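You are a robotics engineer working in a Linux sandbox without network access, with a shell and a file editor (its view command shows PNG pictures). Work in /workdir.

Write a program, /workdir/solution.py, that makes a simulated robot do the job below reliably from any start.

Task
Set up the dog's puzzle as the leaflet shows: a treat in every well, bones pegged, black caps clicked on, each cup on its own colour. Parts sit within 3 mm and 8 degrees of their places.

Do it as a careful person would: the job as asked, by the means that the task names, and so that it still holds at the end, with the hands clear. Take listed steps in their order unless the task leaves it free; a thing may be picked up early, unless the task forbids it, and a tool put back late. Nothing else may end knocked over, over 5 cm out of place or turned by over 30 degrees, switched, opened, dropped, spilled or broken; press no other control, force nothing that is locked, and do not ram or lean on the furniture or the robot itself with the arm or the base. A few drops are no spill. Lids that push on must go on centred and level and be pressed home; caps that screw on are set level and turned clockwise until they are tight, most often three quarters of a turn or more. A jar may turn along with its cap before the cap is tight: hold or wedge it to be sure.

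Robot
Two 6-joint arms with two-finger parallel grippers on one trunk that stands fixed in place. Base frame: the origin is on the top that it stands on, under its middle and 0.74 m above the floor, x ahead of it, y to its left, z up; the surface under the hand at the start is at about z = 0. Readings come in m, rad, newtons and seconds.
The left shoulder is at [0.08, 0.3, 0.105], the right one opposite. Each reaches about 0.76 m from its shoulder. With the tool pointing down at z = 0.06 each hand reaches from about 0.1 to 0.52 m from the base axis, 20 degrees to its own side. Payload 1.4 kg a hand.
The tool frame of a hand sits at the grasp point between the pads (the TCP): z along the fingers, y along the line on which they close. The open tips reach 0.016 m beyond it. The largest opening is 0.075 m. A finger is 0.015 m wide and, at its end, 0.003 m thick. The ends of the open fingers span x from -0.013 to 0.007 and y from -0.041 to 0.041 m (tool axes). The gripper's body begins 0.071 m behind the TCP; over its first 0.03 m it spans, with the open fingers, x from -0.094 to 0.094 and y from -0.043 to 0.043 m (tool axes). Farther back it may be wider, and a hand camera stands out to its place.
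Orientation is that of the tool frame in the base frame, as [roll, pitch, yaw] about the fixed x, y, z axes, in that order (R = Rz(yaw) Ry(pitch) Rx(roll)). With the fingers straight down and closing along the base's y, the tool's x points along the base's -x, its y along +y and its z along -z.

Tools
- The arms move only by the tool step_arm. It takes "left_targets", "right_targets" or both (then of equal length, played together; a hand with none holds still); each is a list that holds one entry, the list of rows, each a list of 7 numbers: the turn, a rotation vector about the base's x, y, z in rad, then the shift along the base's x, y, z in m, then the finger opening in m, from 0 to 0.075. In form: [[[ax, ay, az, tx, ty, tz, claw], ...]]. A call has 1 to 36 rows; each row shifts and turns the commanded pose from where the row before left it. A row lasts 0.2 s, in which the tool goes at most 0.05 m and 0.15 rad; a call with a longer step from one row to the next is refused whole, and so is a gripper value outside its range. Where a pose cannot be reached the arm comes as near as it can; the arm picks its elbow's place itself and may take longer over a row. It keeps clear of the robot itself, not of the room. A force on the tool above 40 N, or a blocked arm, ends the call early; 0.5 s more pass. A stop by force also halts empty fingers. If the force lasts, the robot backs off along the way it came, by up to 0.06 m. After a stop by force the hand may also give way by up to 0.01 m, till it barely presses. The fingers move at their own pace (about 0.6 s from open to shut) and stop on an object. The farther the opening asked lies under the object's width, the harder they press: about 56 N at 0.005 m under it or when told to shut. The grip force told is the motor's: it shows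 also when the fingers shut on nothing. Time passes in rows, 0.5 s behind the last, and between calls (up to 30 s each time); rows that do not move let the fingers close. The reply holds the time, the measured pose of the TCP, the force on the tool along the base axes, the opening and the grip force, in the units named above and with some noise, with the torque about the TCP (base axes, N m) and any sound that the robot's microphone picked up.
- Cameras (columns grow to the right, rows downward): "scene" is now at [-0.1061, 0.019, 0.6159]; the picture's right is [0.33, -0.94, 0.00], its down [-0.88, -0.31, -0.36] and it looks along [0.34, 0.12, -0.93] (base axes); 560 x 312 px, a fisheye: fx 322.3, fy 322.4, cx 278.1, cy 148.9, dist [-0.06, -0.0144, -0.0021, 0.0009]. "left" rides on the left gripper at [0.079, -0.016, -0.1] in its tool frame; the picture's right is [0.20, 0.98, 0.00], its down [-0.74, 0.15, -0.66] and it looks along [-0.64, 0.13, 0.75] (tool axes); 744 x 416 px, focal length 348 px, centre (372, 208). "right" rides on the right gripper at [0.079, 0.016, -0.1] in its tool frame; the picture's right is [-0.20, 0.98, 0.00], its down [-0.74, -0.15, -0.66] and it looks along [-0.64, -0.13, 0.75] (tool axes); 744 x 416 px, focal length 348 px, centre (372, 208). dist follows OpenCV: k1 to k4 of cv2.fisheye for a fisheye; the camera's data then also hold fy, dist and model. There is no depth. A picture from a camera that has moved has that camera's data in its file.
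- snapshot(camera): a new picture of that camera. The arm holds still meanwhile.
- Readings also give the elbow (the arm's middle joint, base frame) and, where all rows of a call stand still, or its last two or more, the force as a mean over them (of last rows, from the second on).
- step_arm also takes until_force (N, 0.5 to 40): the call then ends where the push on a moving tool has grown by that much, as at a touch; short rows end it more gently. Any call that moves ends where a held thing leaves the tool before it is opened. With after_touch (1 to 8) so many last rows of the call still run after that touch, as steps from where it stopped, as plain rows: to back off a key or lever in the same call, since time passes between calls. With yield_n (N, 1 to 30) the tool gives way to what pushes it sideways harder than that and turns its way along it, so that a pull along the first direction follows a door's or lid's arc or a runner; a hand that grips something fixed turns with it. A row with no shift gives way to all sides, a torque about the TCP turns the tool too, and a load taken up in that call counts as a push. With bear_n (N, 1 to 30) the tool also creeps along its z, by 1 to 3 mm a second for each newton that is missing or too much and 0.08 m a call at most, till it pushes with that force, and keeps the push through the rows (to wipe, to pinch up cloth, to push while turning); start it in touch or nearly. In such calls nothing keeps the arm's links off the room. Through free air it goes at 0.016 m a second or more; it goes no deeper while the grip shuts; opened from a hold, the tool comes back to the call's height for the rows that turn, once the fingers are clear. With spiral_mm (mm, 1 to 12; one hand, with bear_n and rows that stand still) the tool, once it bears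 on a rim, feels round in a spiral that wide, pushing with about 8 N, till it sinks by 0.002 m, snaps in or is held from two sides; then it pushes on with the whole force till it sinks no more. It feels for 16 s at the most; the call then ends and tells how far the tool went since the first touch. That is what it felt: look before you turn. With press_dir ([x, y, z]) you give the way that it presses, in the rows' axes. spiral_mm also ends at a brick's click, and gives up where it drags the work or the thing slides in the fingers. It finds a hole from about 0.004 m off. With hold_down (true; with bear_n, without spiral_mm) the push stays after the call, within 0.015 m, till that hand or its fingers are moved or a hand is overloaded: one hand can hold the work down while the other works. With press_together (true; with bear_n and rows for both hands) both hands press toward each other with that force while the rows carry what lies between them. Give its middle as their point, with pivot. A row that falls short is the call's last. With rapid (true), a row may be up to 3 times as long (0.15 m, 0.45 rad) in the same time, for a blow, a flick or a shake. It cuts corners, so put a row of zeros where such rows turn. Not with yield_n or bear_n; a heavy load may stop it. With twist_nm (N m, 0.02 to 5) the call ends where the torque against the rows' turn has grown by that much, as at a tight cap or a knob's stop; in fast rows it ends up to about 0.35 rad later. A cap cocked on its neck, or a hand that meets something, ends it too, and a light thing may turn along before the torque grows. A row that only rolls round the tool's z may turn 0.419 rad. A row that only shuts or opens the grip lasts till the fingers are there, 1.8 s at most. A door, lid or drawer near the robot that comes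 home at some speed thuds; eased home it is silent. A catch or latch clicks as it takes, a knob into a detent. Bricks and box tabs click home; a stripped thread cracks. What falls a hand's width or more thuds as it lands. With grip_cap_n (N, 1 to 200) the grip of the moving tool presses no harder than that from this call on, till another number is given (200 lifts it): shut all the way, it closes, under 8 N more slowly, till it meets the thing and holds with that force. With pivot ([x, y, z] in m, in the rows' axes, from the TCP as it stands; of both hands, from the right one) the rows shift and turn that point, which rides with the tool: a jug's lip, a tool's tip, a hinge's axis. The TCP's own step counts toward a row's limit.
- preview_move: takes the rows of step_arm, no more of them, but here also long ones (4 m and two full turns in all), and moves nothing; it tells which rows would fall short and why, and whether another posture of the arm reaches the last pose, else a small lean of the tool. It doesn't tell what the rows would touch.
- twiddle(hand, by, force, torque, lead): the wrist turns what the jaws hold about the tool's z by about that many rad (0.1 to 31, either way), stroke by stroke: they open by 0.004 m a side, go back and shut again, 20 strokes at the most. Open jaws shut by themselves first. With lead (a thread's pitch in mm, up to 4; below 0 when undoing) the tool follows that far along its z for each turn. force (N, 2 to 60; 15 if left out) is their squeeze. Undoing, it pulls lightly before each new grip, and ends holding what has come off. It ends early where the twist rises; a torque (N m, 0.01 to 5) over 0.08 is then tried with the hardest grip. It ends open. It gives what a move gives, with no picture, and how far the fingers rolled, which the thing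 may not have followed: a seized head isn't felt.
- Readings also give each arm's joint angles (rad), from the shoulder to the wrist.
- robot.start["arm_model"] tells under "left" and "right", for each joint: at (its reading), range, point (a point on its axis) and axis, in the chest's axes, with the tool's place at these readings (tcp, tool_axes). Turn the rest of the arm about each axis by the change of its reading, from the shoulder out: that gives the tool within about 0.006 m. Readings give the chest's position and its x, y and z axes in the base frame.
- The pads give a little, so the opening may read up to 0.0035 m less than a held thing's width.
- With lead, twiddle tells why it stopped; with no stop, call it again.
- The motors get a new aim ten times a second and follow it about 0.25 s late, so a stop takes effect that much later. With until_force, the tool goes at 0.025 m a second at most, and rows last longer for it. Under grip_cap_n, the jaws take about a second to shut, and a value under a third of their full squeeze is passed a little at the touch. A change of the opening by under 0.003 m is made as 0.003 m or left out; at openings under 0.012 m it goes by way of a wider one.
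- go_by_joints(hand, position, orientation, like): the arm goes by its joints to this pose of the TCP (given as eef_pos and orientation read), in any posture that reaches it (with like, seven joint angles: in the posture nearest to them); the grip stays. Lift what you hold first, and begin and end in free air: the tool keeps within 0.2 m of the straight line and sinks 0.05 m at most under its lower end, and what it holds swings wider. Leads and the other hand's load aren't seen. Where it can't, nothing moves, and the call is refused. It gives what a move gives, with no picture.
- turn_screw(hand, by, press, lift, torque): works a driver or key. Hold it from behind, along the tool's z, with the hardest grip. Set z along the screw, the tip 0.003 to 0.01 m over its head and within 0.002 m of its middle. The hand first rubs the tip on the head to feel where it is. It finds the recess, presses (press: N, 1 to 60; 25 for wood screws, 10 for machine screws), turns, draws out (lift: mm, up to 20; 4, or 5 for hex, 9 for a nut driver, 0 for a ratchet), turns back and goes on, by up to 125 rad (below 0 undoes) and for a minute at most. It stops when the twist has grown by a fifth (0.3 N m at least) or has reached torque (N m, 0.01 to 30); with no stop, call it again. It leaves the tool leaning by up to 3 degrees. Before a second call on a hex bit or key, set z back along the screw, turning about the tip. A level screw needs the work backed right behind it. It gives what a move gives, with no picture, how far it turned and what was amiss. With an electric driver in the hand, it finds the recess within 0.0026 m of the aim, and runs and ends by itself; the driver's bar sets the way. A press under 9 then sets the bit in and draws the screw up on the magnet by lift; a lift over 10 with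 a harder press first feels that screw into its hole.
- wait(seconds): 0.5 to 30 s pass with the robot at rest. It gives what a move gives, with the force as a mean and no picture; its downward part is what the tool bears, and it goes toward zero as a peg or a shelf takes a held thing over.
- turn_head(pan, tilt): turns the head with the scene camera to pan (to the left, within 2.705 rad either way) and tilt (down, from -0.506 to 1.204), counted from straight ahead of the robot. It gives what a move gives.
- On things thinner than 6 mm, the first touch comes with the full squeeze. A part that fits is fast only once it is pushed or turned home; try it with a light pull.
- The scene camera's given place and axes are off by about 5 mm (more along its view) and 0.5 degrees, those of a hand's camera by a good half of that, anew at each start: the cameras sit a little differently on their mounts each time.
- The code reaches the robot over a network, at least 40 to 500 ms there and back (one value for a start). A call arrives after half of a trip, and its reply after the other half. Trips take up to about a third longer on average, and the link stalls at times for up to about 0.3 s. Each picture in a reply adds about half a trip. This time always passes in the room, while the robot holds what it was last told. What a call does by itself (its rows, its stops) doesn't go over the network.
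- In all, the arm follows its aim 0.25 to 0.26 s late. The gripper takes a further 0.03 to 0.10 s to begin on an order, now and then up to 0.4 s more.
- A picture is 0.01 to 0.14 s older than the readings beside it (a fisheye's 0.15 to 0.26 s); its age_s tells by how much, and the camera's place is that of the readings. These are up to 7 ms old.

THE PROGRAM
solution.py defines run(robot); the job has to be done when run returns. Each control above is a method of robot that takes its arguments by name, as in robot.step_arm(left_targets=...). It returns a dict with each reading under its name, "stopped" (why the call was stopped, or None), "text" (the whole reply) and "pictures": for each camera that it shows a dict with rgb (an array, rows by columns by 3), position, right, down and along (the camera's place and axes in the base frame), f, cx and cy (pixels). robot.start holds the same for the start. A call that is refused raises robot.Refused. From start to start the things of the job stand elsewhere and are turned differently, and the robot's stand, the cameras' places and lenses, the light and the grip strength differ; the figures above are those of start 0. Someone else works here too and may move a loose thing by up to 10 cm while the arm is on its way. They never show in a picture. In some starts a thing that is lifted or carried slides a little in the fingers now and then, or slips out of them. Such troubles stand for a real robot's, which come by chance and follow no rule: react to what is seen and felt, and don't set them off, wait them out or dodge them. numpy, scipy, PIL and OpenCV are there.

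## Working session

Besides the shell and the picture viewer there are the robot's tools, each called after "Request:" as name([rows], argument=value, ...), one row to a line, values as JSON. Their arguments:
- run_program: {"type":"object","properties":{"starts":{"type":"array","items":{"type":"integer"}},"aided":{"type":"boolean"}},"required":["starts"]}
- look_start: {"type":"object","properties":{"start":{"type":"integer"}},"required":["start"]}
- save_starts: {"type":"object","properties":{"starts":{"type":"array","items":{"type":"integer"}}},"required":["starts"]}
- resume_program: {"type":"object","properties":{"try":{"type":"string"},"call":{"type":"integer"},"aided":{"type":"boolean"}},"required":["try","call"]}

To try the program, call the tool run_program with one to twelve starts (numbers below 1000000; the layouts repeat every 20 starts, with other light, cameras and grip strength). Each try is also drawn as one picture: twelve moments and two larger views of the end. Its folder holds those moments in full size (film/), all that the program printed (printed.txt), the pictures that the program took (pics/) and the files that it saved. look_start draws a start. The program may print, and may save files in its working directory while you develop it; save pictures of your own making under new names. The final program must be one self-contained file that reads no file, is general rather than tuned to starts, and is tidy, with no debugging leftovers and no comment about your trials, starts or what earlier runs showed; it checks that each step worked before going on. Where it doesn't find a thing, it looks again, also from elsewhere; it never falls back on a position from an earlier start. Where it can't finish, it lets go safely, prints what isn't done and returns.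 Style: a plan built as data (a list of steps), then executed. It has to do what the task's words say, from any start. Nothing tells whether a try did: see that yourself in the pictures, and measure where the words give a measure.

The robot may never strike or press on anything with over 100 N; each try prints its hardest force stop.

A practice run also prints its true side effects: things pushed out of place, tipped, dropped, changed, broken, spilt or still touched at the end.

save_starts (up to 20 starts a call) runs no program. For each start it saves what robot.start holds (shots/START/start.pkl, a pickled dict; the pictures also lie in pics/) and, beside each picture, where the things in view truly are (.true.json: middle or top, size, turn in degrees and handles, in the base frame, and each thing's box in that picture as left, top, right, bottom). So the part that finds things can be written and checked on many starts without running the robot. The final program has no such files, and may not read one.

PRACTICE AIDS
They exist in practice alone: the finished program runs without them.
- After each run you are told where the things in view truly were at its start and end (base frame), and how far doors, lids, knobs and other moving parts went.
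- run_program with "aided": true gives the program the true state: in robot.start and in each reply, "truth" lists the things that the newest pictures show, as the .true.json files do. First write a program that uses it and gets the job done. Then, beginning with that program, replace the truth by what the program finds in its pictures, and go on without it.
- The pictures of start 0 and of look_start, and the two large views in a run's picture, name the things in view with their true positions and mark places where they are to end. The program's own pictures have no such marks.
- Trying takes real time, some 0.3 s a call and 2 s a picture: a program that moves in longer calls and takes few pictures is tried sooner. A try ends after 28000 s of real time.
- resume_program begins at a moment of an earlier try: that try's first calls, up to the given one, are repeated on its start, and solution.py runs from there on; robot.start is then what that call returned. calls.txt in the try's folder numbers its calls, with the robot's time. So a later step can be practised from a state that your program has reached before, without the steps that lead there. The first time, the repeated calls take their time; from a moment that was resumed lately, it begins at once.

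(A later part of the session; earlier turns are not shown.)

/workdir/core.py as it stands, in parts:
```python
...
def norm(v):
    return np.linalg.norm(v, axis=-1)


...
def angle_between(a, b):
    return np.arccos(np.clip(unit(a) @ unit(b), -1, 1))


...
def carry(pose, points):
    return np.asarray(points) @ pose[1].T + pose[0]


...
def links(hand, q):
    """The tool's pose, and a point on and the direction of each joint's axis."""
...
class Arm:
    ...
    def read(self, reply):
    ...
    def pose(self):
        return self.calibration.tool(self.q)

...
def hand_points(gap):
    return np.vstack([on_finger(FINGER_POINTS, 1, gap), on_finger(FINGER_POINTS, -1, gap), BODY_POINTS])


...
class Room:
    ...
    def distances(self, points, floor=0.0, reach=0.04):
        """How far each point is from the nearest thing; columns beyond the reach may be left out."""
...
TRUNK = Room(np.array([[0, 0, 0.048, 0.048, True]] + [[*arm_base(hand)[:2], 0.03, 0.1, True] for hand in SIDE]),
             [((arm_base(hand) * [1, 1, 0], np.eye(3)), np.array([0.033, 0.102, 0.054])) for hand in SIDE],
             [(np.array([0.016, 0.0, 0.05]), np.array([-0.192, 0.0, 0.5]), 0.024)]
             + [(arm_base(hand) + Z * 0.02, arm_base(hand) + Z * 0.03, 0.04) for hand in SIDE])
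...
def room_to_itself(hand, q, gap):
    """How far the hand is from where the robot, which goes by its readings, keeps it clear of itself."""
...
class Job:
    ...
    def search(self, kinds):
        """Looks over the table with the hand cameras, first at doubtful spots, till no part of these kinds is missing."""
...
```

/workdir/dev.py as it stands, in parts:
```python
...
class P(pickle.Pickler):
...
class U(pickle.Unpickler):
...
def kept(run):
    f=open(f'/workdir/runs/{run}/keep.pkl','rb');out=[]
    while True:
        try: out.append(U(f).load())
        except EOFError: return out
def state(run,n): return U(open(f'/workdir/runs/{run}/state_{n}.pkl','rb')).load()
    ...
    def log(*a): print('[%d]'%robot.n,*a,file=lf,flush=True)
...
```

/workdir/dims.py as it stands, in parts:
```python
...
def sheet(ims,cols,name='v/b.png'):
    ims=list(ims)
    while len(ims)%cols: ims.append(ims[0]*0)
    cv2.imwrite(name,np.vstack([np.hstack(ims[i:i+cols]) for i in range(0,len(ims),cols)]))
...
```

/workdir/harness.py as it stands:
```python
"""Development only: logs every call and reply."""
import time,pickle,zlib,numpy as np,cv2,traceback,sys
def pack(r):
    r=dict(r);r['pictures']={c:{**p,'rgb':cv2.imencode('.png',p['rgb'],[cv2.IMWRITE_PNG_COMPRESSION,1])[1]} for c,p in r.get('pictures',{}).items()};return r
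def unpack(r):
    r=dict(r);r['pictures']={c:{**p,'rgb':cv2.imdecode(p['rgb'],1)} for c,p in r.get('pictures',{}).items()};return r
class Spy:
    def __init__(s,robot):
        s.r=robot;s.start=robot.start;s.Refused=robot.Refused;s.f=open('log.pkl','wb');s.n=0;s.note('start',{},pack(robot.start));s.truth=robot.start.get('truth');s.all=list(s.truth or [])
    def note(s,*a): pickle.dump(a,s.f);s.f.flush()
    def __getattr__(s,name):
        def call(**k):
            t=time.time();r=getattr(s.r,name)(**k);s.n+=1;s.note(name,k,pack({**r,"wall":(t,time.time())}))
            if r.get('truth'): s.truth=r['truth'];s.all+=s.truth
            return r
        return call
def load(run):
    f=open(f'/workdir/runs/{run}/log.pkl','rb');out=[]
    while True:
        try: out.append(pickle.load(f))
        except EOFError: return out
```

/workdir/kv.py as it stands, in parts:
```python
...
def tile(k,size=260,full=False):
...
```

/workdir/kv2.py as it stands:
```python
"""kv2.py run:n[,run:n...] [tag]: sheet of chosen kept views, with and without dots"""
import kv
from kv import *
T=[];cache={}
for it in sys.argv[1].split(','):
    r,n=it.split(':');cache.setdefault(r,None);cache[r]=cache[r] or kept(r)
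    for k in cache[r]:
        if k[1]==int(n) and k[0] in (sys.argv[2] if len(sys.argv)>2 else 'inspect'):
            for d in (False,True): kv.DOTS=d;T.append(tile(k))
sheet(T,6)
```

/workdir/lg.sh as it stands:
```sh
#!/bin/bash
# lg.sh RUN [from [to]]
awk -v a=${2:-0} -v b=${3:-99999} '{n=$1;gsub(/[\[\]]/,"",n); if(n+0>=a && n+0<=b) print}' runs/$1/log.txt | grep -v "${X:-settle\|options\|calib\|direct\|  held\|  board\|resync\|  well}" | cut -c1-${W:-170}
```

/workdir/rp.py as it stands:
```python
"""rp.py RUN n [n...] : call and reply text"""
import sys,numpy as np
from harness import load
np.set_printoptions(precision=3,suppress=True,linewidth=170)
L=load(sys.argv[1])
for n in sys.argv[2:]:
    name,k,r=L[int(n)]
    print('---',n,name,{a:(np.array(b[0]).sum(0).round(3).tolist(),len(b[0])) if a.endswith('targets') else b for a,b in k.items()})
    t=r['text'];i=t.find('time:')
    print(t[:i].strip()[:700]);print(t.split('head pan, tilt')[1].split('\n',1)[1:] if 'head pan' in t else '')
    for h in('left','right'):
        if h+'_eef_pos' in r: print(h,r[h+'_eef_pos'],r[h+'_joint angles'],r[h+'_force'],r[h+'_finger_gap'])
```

```bash
cd /workdir; cat > t13.py <<'E'
from dev import *
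import glob,re
R=[]
for f in sorted(glob.glob('runs/020_*/log.txt')):
    L=open(f).read().split('\n');o=[]
    for a,b in zip(L,L[1:]):
        m=re.search(r'truth-found \[(.*?)\] tilt (\d+)',a);n=re.search(r'seen (.*?) (\d\.\d+) \[(.*?)\] tilt (\d+)',b)
        if m and n and float(n[2])>.4:
            d=np.array(m[1].split(),float);p=np.array(n[3].split(),float)
            if norm(d)<25: 
                r=min(norm(p[:2]-[60,300]),norm(p[:2]-[60,-300]));o.append((r,d[2],n[1][-3:],int(m[2])));R.append(o[-1])
    print(f[5:16],' '.join('%d:%.0f%s'%(r,z,k[0]) for r,z,k,t in sorted(o)))
for k in ('eat','one','cap','peg','cup'):
    z=np.array([r[1] for r in R if r[2]==k]);print(k,len(z),z.mean().round(1),z.std().round(1))
E
python3 t13.py; FULL=1 ND=1 python3 kv.py 020_start6 survey 348 366
```

```text
020_start1/ 82:-1c 90:-1c 159:-0c 187:-1e 192:0e 199:-1e 200:-0e 203:-1e 227:0e 233:0e 280:-0e 297:-0c 298:1e 299:1p 306:0c 313:0p 313:1p 320:-1o 320:-0o 366:2e 383:0p 417:1p 424:1p 444:-1o 444:-1o 458:2e 458:2e
020_start10 233:-1e 234:-1e 244:-2e 281:-1e 296:-2e 330:-1e 336:0e 341:1p 364:-0o 376:-0e 377:1p 377:-1e 380:2p 380:2p 380:1p 380:2p 381:2p 381:2p 383:2p 440:-0o
020_start11 191:-2c 202:-1c 222:-0e 256:0e 284:-0p 293:0e 317:1e 317:-1e 319:0p 320:0p 320:0p 321:0p 321:0p 323:0p 344:0e 344:0e 356:0e 373:-1o 373:-1o 379:1e 380:3e 450:-1o 450:-1o 451:0e
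020_start13 155:-2c 181:-1e 202:-2e 204:-3e 205:-2e 206:-3e 207:-0e 208:-0e 209:3e 209:0e 209:1e 210:1e 213:-1e 224:-2c 280:-2e 294:-0e 326:0p 330:-0p 336:1c 342:0p 343:0e 344:2p 350:-1o 350:-1o 353:0e 363:-0c 365:-3c 378:0e 382:-0c 447:-0c 449:-2c 484:1e 495:-0o 496:-0o
020_start14 98:0e 98:0e 98:0e 99:-0e 161:0e 170:1e 185:0e 191:1e 208:1e 209:2e 213:1e 214:1e 320:2e 382:7e 382:6e 382:7e
020_start15 174:-1e 174:-2c 175:-1e 188:-2e 250:-1e 256:-1c 256:-1c 285:-1e 301:0e 301:0e 311:-1e 320:-1e 340:-0e 345:-1e 386:-3o 386:-2o 501:-1o 502:-0o
020_start18 124:1e 124:1e 163:-1e 193:1e 243:1e 256:2e 276:1e 276:1e 389:3e 411:2e 445:1e 447:1e 447:1e 448:1e 448:1e 449:1e 449:2e 450:1e 451:1e
020_start19 154:-0c 184:-0e 208:-0p 241:0e 253:0e 256:0e 257:0e 286:1e 294:-0p 297:-0p 325:1e 329:-0o 330:-0o 389:1p 414:0o 414:1o 417:2e
020_start3/ 151:-3e 178:-4e 185:0p 185:0p 209:0e 221:1e 226:1e 238:0p 240:-1p 251:2e 277:2e 294:0o 340:0o 360:2p 360:-0p 361:-0p 361:-0p 361:-0p 361:-0p 362:10p 380:4e 405:-0p
020_start5/ 154:-2e 213:0e 223:0e 330:1c 348:3e 349:2e 386:2e 463:1e 463:1e 463:2e 463:1e 463:1e 463:1e 463:2e 464:3e 464:3e 464:3e 464:3e 464:3e
020_start6/ 151:-1e 154:-1e 232:0e 255:1e 279:0e 299:-0e 342:-0e 371:-1e 416:-1o 416:-2o 416:-2o 416:-2o 416:-2o 437:-2c 506:-1e 507:-1e 548:-2e 548:-1e
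020_start9/ 162:0e 175:-1e 195:1e 218:1e 219:-0e 221:1e 223:1e 224:2e 231:-0p 270:2e 281:2c 282:2c 300:2e 306:-0c 312:1o 312:0o 370:3c 396:1o 396:2o 400:4c 453:5c 488:2p
eat 152 0.5 1.6
one 33 -0.6 1.1
cap 13 -1.1 0.8
peg 44 0.7 1.6
cup 14 0.8 2.2
```

View /workdir/v/b.png

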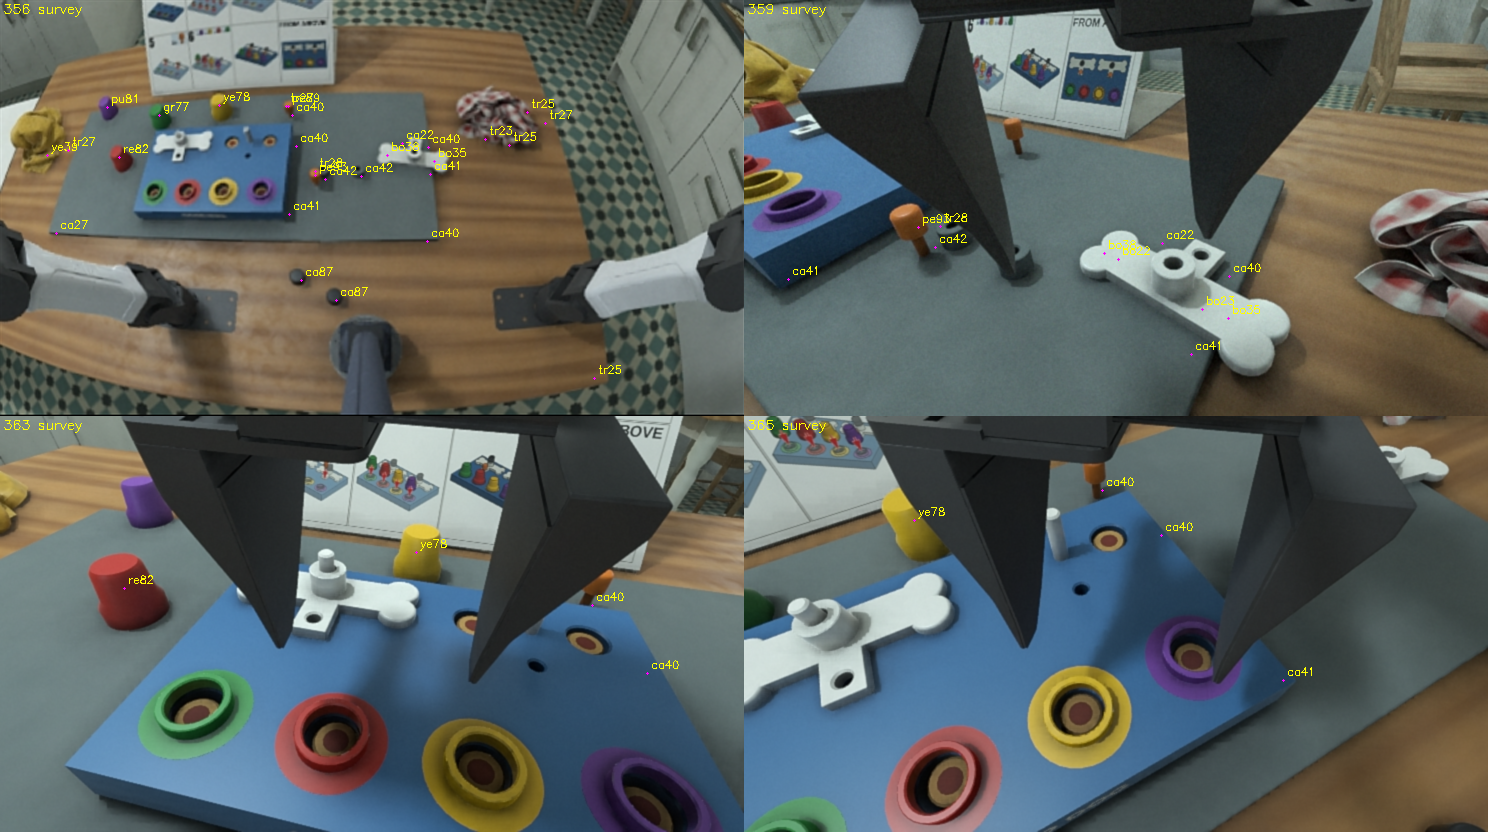

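```bash
cd /workdir; for a in "5 156 158" "6 231 233" "1 231 233" "9 185 187" "11 192 194" "14 135 137"; do set -- $a; echo "== $1"; X="options\|settle" ./lg.sh 020_start$1 $2 $3; done; cat > kv3.py <<'E'
"""kv3.py run:n:tag,... full views"""
import kv
from kv import *
T=[]
for it in sys.argv[1].split(','):
    r,n,tag=it.split(':')
    T+=[tile(k,full=True) for k in kept('020_start'+r if r.isdigit() else r) if k[1]==int(n) and k[0]==tag][:1]
sheet(T,2)
E
python3 kv3.py 5:157:after,6:232:after,1:232:after,9:187:board,11:194:board,14:137:board
```

```text
== 5
[157]   board 0.46 297 [-0.9 -1.1 -0.2] [-0.1  0.1 -0.1]
[157]     truth-found [ 3.3 -2.1  0.1] tilt 0
[158] !! treat 6: the treat is not on its seat
== 6
[232]   board 0.60 440 [-0.6 -0.9 -0.1] [-0.1  0.1  0. ]
[232]     truth-found [-1.1 -8.6  0. ] tilt 0
[233] !! treat 6: the treat is not on its seat
== 1
[232]   board 0.41 474 [-1.5 -0.4 -0.3] [-0.   0.1 -0.1]
[232]     truth-found [-0.8 -3.8  0.2] tilt 180
[233] !! treat 8: the treat is not on its seat
== 9
[187]   board 0.18 434 [-0.8  0.3  1.1] [-0.   0.2  0.6]
[187] !! treat 8: the board is not where it was seen
== 11
[192]     truth-found [-6.4 -0.1  3. ] tilt 90
[192]   held 0.76 [-1.6  0.2  1.8] [ 0.1 -6.1 -0.2]
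[194]   board 0.22 437 [-0.9  0.5  1.2] [-0.1  0.1  0.3]
[194] !! treat 8: the board is not where it was seen
== 14
[137]   board 0.21 364 [-0.   2.7  1.7] [-0.   0.1  0.6]
[137] !! treat 6: the board is not where it was seen
```

View /workdir/v/b.png

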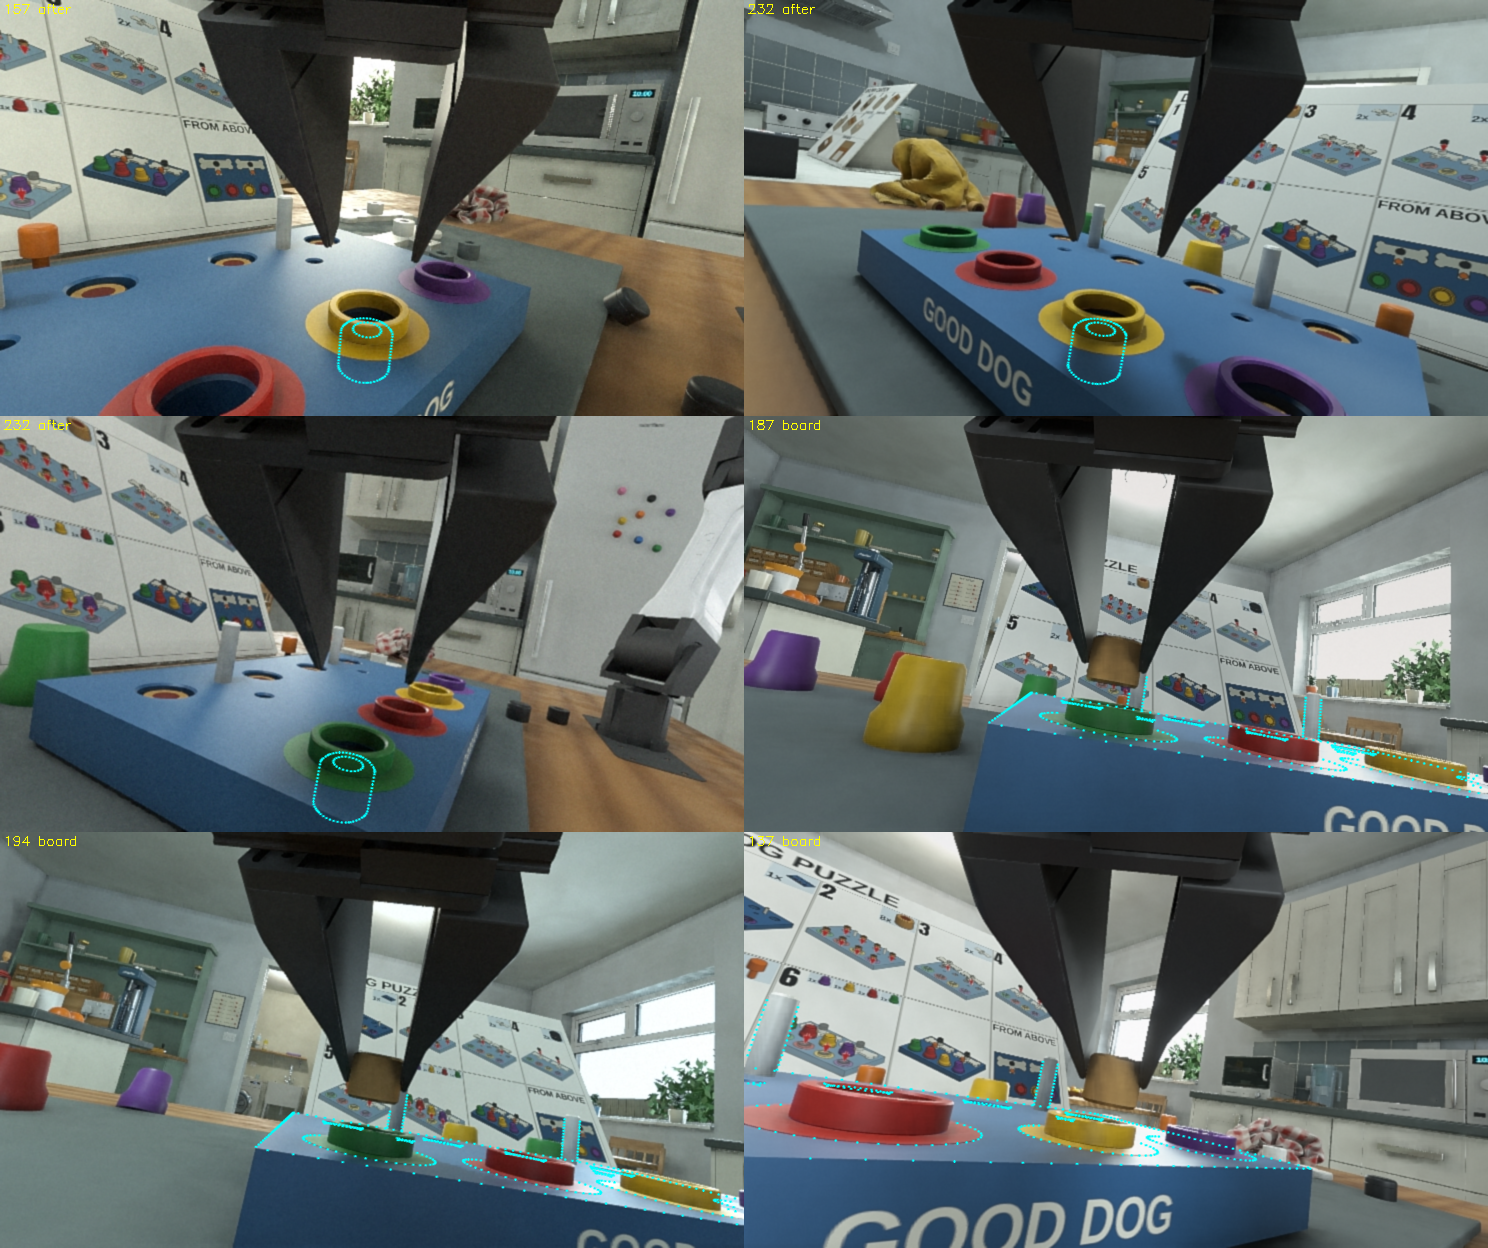

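```bash
cd /workdir; X="options" ./lg.sh 020_start13 134 170 | uniq | head -60; python3 rp.py 020_start13 142 143; X="options\|settle" ./lg.sh 020_start13 430 456 | head -40;  X="options\|settle" ./lg.sh 020_start9 405 462 | head -70
```

```text
[134]  calib left 0.45 [ 0.7 -0.4  0.8]
[136]  calib left 0.53 [-0.3 -0.  -0.1]
[138]     truth-found [0.2 0.9 0. ] tilt 90
[138]   seen treat 0.74 [182.8 130.1  11. ] tilt 90 moved [-1.6 -4.7 -2.6]
[138]   way 2.94 after 7 [('l', 22, [201, -245])]
[141]     truth-found [0.2 2.  0.6] tilt 90
[141]   seen treat 0.67 [182.8 129.   10.4] tilt 93 moved [-0.  -1.  -0.6]
[141]   way 2.94 after 6 [('l', 22, [201, -245])]
[141]   take left grasp 22 cost 2.94 q [ 0.  -0.4  2.7  0.9  0.9  1.6]
[143]    settle [ 5.  -1.3 -7.1] [-0.4 -3.3 -0.9]
[144] !! treat 7: the left arm stopped: stopped in row 7 (left hand): the force on the tool passed its limit at 43 N (the readings are from after the stop); the commanded
[146]    resync short 0.4 [-13.4 -17.1 -15.  -33.  -23.7 -10.8  15.1  35.6  33.2   8.7  16.3   4.7]
[150]  board again 0.66 [0. 0. 0.] [-0. -0.  0.]
[150] == treat 7 cpu 35
[152]   board 0.85 346 [-0.6  1.6 -0. ] [0.4 0.2 0.3]
[152]     truth-found [  2.4 -68.5  -0.4] tilt 0
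[152]    well 62 [0.44, 0.5, 0.53, 0.56] 30
[152]   way 0.09 after 3 [('r', 18, [201, -245])]
[154]     truth-found [-1.  -4.3 -2.4] tilt 90
[154]   seen treat 0.87 [181.  134.3  13.4] tilt 89 moved [4.3 4.  4.4]
[154]   way 3.32 after 7 [('l', 22, [201, -245])]
[154]   way 3.11 after 7 [('l', 11, [239, 39]), ('r', 17, [201, -245])]
[159]     truth-found [-0.1  0.9 -0. ] tilt 90
[159]   seen treat 0.71 [180.1 129.1  11. ] tilt 90 moved [-0.9 -5.3 -2.4]
[159]   way 2.95 after 7 [('l', 22, [201, -245])]
[162]     truth-found [0.8 2.2 2.6] tilt 90
[162]   seen treat 0.88 [179.2 127.8   8.4] tilt 94 moved [-0.9 -1.3 -2.7]
[162]   way inf after 7 []
[162]   way 4.15 after 15 [('l', 24, [219, 39]), ('r', 17, [201, -245])]
[165]     truth-found [-0.2 -0.7 -0.3] tilt 90
[165]   seen treat 0.79 [180.2 130.7  11.3] tilt 91 moved [1.  2.9 2.9]
[165]   way 2.99 after 6 [('l', 22, [201, -245])]
[168]     truth-found [-0.3  1.8  1.4] tilt 90
[168]   seen treat 0.88 [180.3 128.2   9.6] tilt 94 moved [ 0.  -2.4 -1.6]
[168]   way 3.80 after 7 [('l', 23, [201, -245])]
[168]   way 2.97 after 2 [('r', 11, [219, 39]), ('r', 17, [201, -245])]
[168] !! treat 7: the looks at the treat don't agree
--- 142 step_arm {'left_targets': ([-0.057, 0.006, 0.011, -0.001, -0.005, -0.016, 0.306], 9)}

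[]
left [0.1853, 0.1502, 0.0426] [0.019, -0.312, 0.0, 2.766, 0.761, 0.801, 1.56] [1.2, 0.5, -1.1] 0.034
right [-0.24, -0.5705, 0.2436] [-2.409, 0.347, 0.0, 0.953, 1.351, 1.566, -0.016] [-0.4, 0.2, -1.0] 0.0501
--- 143 step_arm {'left_targets': ([0.002, -0.002, -0.002, -0.001, -0.009, -0.024, 0.306], 9)}

[]
left [0.182, 0.142, 0.0281] [0.08, -0.264, 0.0, 2.81, 0.644, 0.798, 1.662] [-8.9, 6.3, 23.6] 0.0329
right [-0.24, -0.5705, 0.2436] [-2.409, 0.347, 0.0, 0.953, 1.351, 1.566, -0.016] [0.9, 0.4, 0.7] 0.0501
[431]     truth-found [3.7 1.8 0.6] tilt 0
[431]   seen yellow cup 0.59 [ 394.3 -336.8   29.4] tilt 1 moved [-0.6  1.  -0.6]
[431]   way -0.35 after 2 [('r', 17, [200, -313])]
[431]   take right grasp 17 cost -0.35 q [-0.1  0.4  1.4  1.3  1.6 -0.1]
[434]   grip gap 34.5 in hand [-2.1  0.4 20. ] 9.4
[436]     truth-found [2.7 2.5 1.1] tilt 1
[436]   held 0.67 [-0.1  0.   0.6] [-0.2  0.4  0.3]
[438]   board 0.69 111 [-0.4 -0.2 -0.3] [-0.   0.1 -0. ]
[438]     truth-found [ 3.3  0.6 -0.1] tilt 1
[438]   held 0.46 [-0.   0.   0.1] [ 0.   0.1 -0. ]
[438]   miss 0.4
[441]   board 0.72 106 [-0.7  0.3 -0.1] [0.  0.1 0.2]
[441]     truth-found [ 3.6 -0.3  0.5] tilt 2
[441]   held 0.44 [-0.  0.  0.] [ 0.  -0.1 -0. ]
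[441]   miss 0.9
[441]    short [-0.1 -0.8 10.5]
[442]    bear 3.0 {} [0.2 0.  1.9] ['stops so far: 1, the hardest at 43 N']
[442]    then  [ 0.2 -0.6  3.2]
[445]    resync short 3.4 [ -7.8 -14.  -18.5 -12.4 -16.7  -9.8  12.9  13.4  11.6  13.5  13.2  15.5]
[446]   board 0.68 117 [-0.7  0.5 -0.1] [-0.   0.1  0.2]
[446]   seated yellow cup 0.39 175 [ 0.7 -1.  -0.2] [ 0.6  0.1 -3.4]
[446]     truth-found [ 2.9 -0.3  0.2] tilt 0
[447] !! yellow cup: the yellow cup is not on its seat
[450]  board again 0.60 [ 0.2  0.2 -0. ] [ 0. -0.  0.]
[450] == yellow cup cpu 105
[452]   board 0.70 129 [-0.4  0.3 -0.4] [-0.   0.1  0.2]
[452]   seated yellow cup 0.46 164 [ 0.8 -1.1  0. ] [0.4 0.3 1.1]
[452]     truth-found [ 2.5 -0.1  0.2] tilt 0
[452] == red cup cpu 106
[452]   way inf after 0 []
[452]   way 5.79 after 2 [('l', 28, [279, 59]), ('r', 23, [319, 19]), ('r', 18, [201, -245])]
[455]     truth-found [ 0.3  0.7 -0.4] tilt 0
[455]   seen red cup 0.68 [447.7  76.3  30.4] tilt 1 moved [-1.2  1.6  0.7]
[455]   way 1.29 after 1 [('r', 20, [201, -245])]
[405]     truth-found [ 9.5 -7.8  2.5] tilt 0
[405]   seen yellow cup 0.63 [309.5 166.8  27.5] tilt 1 moved [ 1.1 -0.2  0. ]
[405]   way 0.01 after 1 [('l', 16, [248, -58])]
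[405]   take left grasp 16 cost 0.01 q [0.3 0.3 1.6 1.3 1.4 0.8]
[408]   grip gap 34.0 in hand [-2.8 -0.9 18.9] 14.2
[410]     truth-found [ 9.7 -6.7  4.9] tilt 0
[410]   held 0.60 [-0.4  0.   1.9] [ 0.8  0.6 -0.5]
[413]   board 0.86 163 [ 1.1 -1.   0.2] [ 0.1  0.3 -0.1]
[413]     truth-found [ 4.8 -4.2  0.8] tilt 1
[413]   held 0.38 [ 0.2 -0.1 -0.2] [ 0.1  0.1 -0.1]
[413]   miss 2.6
[415]   board 0.85 161 [ 0.8 -1.5  0.2] [ 0.1  0.3 -0.2]
[415]     truth-found [ 4.5 -3.3  0.8] tilt 2
[415]   held 0.38 [-0.2  0.1  0.2] [-0.1 -0.1 -0.2]
[415]   miss 0.3
[415]    short [ 0.2  0.4 10.7]
[416]    bear 3.0 {} [-0.6 -4.7  6.7] []
[416]    then  [ 0.4  0.5 -0.7]
[420]    resync short -7.8 [ -8.2 -24.9 -17.2 -12.9 -12.9 -11.9  10.4  21.   11.9  13.   12.2  13.1]
[421]   board 0.85 168 [ 0.4 -1.6  0.1] [ 0.1  0.2 -0.3]
[421]   seated yellow cup 0.39 175 [0.5 0.4 0.6] [-0.  -0.3 -0.8]
[421]     truth-found [ 5.5 -4.2 -0.9] tilt 0
[422] !! yellow cup: the yellow cup is not on its seat
[426]  board again 0.70 [0. 0. 0.] [-0. -0. -0.]
[426] == yellow cup cpu 80
[429]   board 0.56 69 [ 0.7 -0.8  0.9] [-0.2 -0.   0.4]
[429]   seated yellow cup 0.22 102 [-6.5 10.1 -0.8] [ 0.2 -0.2 -0.3]
[429]     truth-found [ 11.8 -14.3  -0.2] tilt 0
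[429]   way inf after 0 []
[429]   way 5.65 after 5 [('l', 12, [299, 319]), ('l', 18, [248, -58])]
[431]     truth-found [ -86.6 -532.7   39.4] tilt 0
[431]   seen yellow cup 0.18 [341.6 468.7  20.6] tilt 179 moved [-2.8 13.7 -0.1]
[431] !! yellow cup: the yellow cup is not where it was seen
[435]  board again 0.70 [ 0.1  0.  -0. ] [-0. -0. -0.]
[435] == yellow cup cpu 87
[438]   board 0.57 61 [ 1.4 -0.3  1. ] [-0.2 -0.   0.4]
[438]   seated yellow cup 0.21 107 [-8.2 12.3 -1. ] [ 0.1 -0.1 -0.6]
[438]     truth-found [ 12.9 -17.   -0.1] tilt 0
[438]   way inf after 0 []
[438]   way inf after 6 []
[440]     truth-found [-150.1 -517.5   39.2] tilt 0
[440]   seen yellow cup 0.22 [405.1 453.5  20.8] tilt 90 moved [13.9 12.2  0.1]
[442]     truth-found [-128.3 -544.    39.6] tilt 0
[442]   seen yellow cup 0.17 [383.3 480.   20.4] tilt 98 moved [-7.9 38.7 -0.3]
[442] !! yellow cup: the yellow cup is not where it was seen
[445]  board again 0.70 [0. 0. 0.] [-0. -0. -0.]
[445] == yellow cup cpu 94
[448]   board 0.54 71 [ 0.4 -1.1  1. ] [-0.2 -0.   0.2]
[448]   seated yellow cup 0.26 101 [-5.8  9.6 -0.9] [ 0.3 -0.4  1.3]
[448]     truth-found [ 11.6 -13.6  -0.2] tilt 0
[448]   way inf after 0 []
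[448]   way 6.48 after 7 [('l', 12, [299, 319]), ('l', 18, [248, -58])]
[450]     truth-found [-156.1 -517.    39. ] tilt 0
[450]   seen yellow cup 0.15 [411.1 453.   21. ] tilt 0 moved [-14.1  10.4   0.2]
[450] !! yellow cup: the yellow cup is not where it was seen
[453]  board again 0.70 [ 0. -0.  0.] [-0. -0. -0.]
[453] == yellow cup cpu 101
[456]   board 0.55 72 [ 0.1 -0.9  1.2] [-0.2 -0.   0.3]
[456]   seated yellow cup 0.24 99 [-6.3 10.  -1.2] [ 0.2 -0.3  0.5]
[456]     truth-found [ 12.3 -14.2  -0.2] tilt 0
```

```bash
cd /workdir; python3 kv3.py 13:141:inspect,13:150:survey,9:421:after,9:429:after,13:446:after,15:325:after;  X="options\|settle" ./lg.sh 020_start15 318 430 | uniq | grep -v "short\|then\|board\|way"| head -70
```

```text
[319]     truth-found [-0.3  6.  -1. ] tilt 0 yaw -0.1
[319]   held 0.31 [ 0.  -0.1  0.1] [-0.2 -0.  -0. ]
[319]   miss 0.6
[320]    bear 4.0 {} [-1.3  0.2  7.3] []
[325]   seated bone 2 0.23 540 [-0.6  0.   1.4] [-0.1 -0.1  0.2]
[325]     truth-found [-0.1  6.4 -0.6] tilt 0 yaw -0.0
[326] !! bone 2: the bone is not on its seat
[330] == bone 2 cpu 104
[332]   seated bone 2 0.43 573 [0.7 0.2 0.7] [ 0.  -0.3  0.4]
[332]     truth-found [-0.8  6.1 -0.7] tilt 0 yaw -0.5
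[332] == cap 1 cpu 105
[334]   seen cap 0.49 [ 254.  -547.7   17.5] tilt 178 moved [  8.9 -14.   -0.5]
[336]     truth-found [-165.6   11.5   -8.8] tilt 180
[336]   seen cap 0.23 [ 252.6 -556.5   17.8] tilt 178 moved [-1.4 -8.7  0.3]
[338]     truth-found [-161.6    1.3  -11.5] tilt 180
[338]   seen cap 0.16 [ 248.6 -546.3   20.5] tilt 90 moved [-5.3  1.4  3. ]
[338] !! cap 1: the cap is not where it was seen
[341] == cap 1 cpu 112
[343]     truth-found [-166.6  -57.1   -8.5] tilt 180
[343]   seen cap 0.25 [ 253.6 -487.9   17.5] tilt 178 moved [  8.5 -14.4  -0.5]
[345]   seen cap 0.17 [ 244.4 -490.1   20.5] tilt 90 moved [ -0.7 -16.6   2.5]
[345] !! cap 1: the cap is not where it was seen
[349] == cap 1 cpu 117
[351]     truth-found [ 3.6  9.3 -2.1] tilt 0
[351]   seen cap 0.93 [  69.4 -474.3   11.1] tilt 1 moved [ -1.5 -12.1   2.1]
[351]   take right grasp 17 cost -0.38 q [-1.7 -0.3  2.3  1.1  1.6  0.4]
[355]   grip gap 23.0 in hand [-1.6 -0.7 12.3] 36.4
[357]     truth-found [ 1.9  8.  -2.9] tilt 0
[357]   held 0.95 [ 1.5  0.2 -0.5] [ 0.4  2.3 -0.1]
[359]     truth-found [-0.1  5.6  1.2] tilt 3
[359]   held 0.78 [ 0.3  0.1 -0.3] [-0.6 -0.9 -0.1]
[359]   seated bone 1 0.37 508 [0.5 0.9 0.4] [-0.  -0.2 -0.1]
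[359]     truth-found [-0.3  4.6 -0.2] tilt 0 yaw 0.5
[359]   miss 0.9
[364]     truth-found [-0.4  4.6  1.2] tilt 5
[364]   held 0.77 [ 0.1 -0.  -0.1] [-0.1 -0.8 -0.1]
[364]   seated bone 1 0.33 491 [0.6 0.7 0.4] [ 0.2  0.2 -0. ]
[364]     truth-found [-0.3  4.3 -0.4] tilt 0 yaw 0.4
[364]   miss 1.4
[367]     truth-found [-0.2  4.9  1.6] tilt 4
[367]   held 0.81 [-0.1  0.   0.1] [-0.2 -0.9 -0.2]
[367]   seated bone 1 0.33 492 [0.6 0.8 0.3] [ 0.1  0.2 -0.1]
[367]     truth-found [-0.3  4.4 -0.3] tilt 0 yaw 0.4
[367]   miss 0.3
[368]    bear 4.0 {} [1.6 0.9 8.1] []
[369]    bear 20.0 {} [ 1.9  0.2 20.8] ['heard: snap']
[370]    bear 1.0 {} [-1.9 -1.5  3. ] []
[374]   seated cap 1 0.76 74 [-0.6  0.4  0.2] [0.1 0.1 1.8]
[374]     truth-found [ 1.   4.2 -0.2] tilt 0
[375] == cap 2 cpu 119
[377]     truth-found [ 4.3 10.2 -1.2] tilt 180
[377]   seen cap 0.71 [  82.7 -555.2   10.2] tilt 178 moved [ -0.4 -13.6   1.2]
[379]     truth-found [-0.4 11.9 -2.9] tilt 180
[379]   seen cap 0.20 [  87.4 -556.9   11.9] tilt 173 moved [ 4.6 -1.7  1.7]
[379] !! cap 2: the cap is not where it was seen
[382] == cap 2 cpu 125
[392]     truth-found [ 3.9 10.5 -1.1] tilt 180
[392]   seen cap 0.72 [  83.1 -555.5   10.1] tilt 178 moved [  2.1 -14.    1.1]
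[394]     truth-found [ 0.1 12.7 -2.9] tilt 180
[394]   seen cap 0.19 [  86.9 -557.7   11.9] tilt 174 moved [ 3.8 -2.2  1.8]
[394] !! cap 2: the cap is not where it was seen
[397] == cap 2 cpu 138
[407]   search cap 0.37 0.28 [ 132.9 -653.3   18. ]
[409]   search cap 0.53 -0.03 [ 415.5 -306.    20.5]
[409]   search cap 0.40 0.02 [ 336.7 -320.7   50.5]
[409]   search cap 0.40 0.09 [ 349.8 -452.7   20.5]
[411]   search cap 0.55 0.33 [ 368.  -372.    20.5]
[411]   search cap 0.34 0.10 [ 257.  -528.8   20.5]
[411]   search cap 0.21 0.11 [ 253.9 -479.7   20.5]
[413]   search cap 0.32 0.08 [345.7 -91.   18. ]
```

View /workdir/v/b.png

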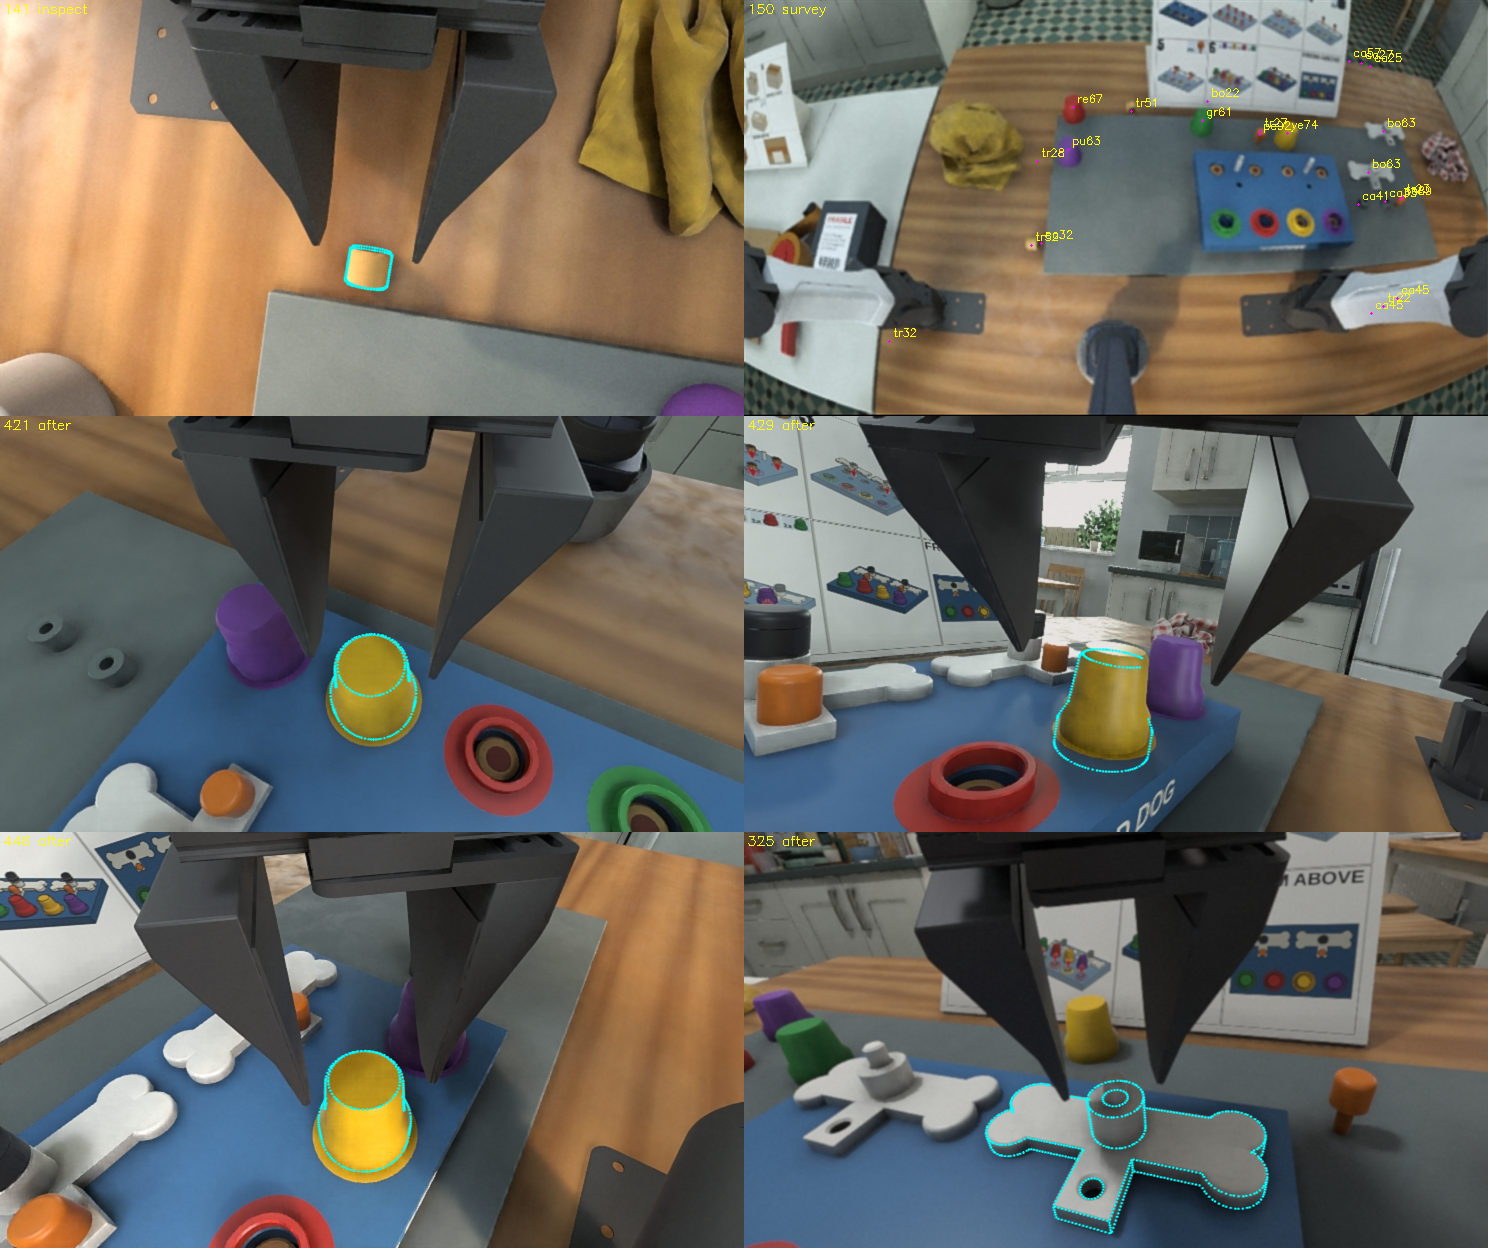

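```bash
cd /workdir; cat > t14.py <<'E'
from dev import *
from harness import load
np.set_printoptions(precision=3,suppress=True)
job=state('020_start13',150);a=job.arms[0];L=load('020_start13')
for n in (142,143,144):
    a.read(L[n][2]);P=hand_points(a.gap);W=carry(a.pose,P);i=np.argsort(W[:,2])
    print(n,a.q,a.pose[0]*1000,'lean',np.degrees(angle_between(-a.pose[1][:,2],Z)),'ytilt',np.degrees(a.pose[1][2,1]),a.force,L[n][2]['left_torque'])
    b=[j for j in i if P[j,2]<-.03][:3];print('   body',P[b]*1000,W[b]*1000,'self',room_to_itself('left',a.q,a.gap),'trunk',TRUNK.distances(W,floor=-1).min())
    print(links('left',a.q)[1]*1000)
print(L[144][2]['text'][:400])
E
python3 t14.py; python3 kv2.py 020_start15:334,020_start15:336,020_start15:343,020_start15:377,020_start15:379,020_start15:394; grep "^\[379\]" runs/020_start15/log.txt | head -1
```

```text
142 [ 0.02  -0.313  2.767  0.761  0.801  1.561] [181.513 151.165  40.744] lean 43.016655241536625 ytilt 0.7149570562172649 [ 1.2  0.5 -1.1] [0.03, 0.02, -0.04]
   body [[-94. -60. -71.]
 [-94. -36. -71.]
 [-94. -12. -71.]] [[244.628 266.601  27.79 ]
 [220.64  267.277  28.09 ]
 [196.651 267.952  28.389]] self 0.024046669317378762 trunk 0.03139797325430303
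[[ 60.    300.    105.   ]
 [ 79.996 299.609 105.   ]
 [ -1.293 301.198 356.168]
 [200.548 297.253 204.941]
 [195.122 297.359 131.141]
 [195.122 297.359 131.141]]
143 [ 0.082 -0.263  2.81   0.643  0.798  1.665] [178.615 142.405  26.826] lean 43.196617069829976 ytilt 3.3365491367545945 [-8.9  6.3 23.6] [2.96, -0.81, 1.3]
   body [[-94. -60. -71.]
 [-94. -36. -71.]
 [-94. -12. -71.]] [[239.53  258.66   10.982]
 [215.574 259.017  12.38 ]
 [191.617 259.374  13.777]] self 0.021670035241628326 trunk 0.026747099096027044
[[ 60.    300.    105.   ]
 [ 79.933 298.359 105.   ]
 [ 11.458 303.996 359.903]
 [197.81  288.655 190.602]
 [194.245 288.948 116.689]
 [194.245 288.948 116.689]]
144 [ 0.081 -0.254  2.792  0.671  0.8    1.658] [179.053 142.721  28.736] lean 43.096909350252176 ytilt 4.188816902178668 [-2.6  0.2  6.5] [0.9, -0.34, 0.25]
   body [[-94. -60. -71.]
 [-94. -36. -71.]
 [-94. -12. -71.]] [[240.165 258.796  12.338]
 [216.234 259.238  14.093]
 [192.302 259.68   15.847]] self 0.02239438706034786 trunk 0.02750700228916589
[[ 60.    300.    105.   ]
 [ 79.935 298.391 105.   ]
 [ 13.908 303.72  360.554]
 [201.661 288.566 192.792]
 [196.613 288.974 118.965]
 [196.613 288.974 118.965]]
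time: 409.7
left_eef_pos: [0.1825, 0.1423, 0.0302]
left_orientation: [2.964, -0.757, -1.466]
left_force: [-2.6, 0.2, 6.5]
left_torque: [0.9, -0.34, 0.25]
left_finger_gap: 0.0338
left_finger_force: 0.1
left_joint angles: [0.08, -0.253, 0.0, 2.793, 0.67, 0.799, 1.656]
left_elbow: [0.0138, 0.3042, 0.361]
right_eef_pos: [-0.2399, -0.5705, 0.2437]
right_orientation: [-3.14, 0.49, 0.75]
right_force: [0.
[379]    options -0.08 t179 z10 -0.21 t89 z10 -0.14 t0 z9 -0.06 t90 z10 -0.03 t89 z11 0.02 t89 z11 -0.06 t89 z10 -0.24 t90 z11 -0.15 t89 z11 0.20 t173 z11
```

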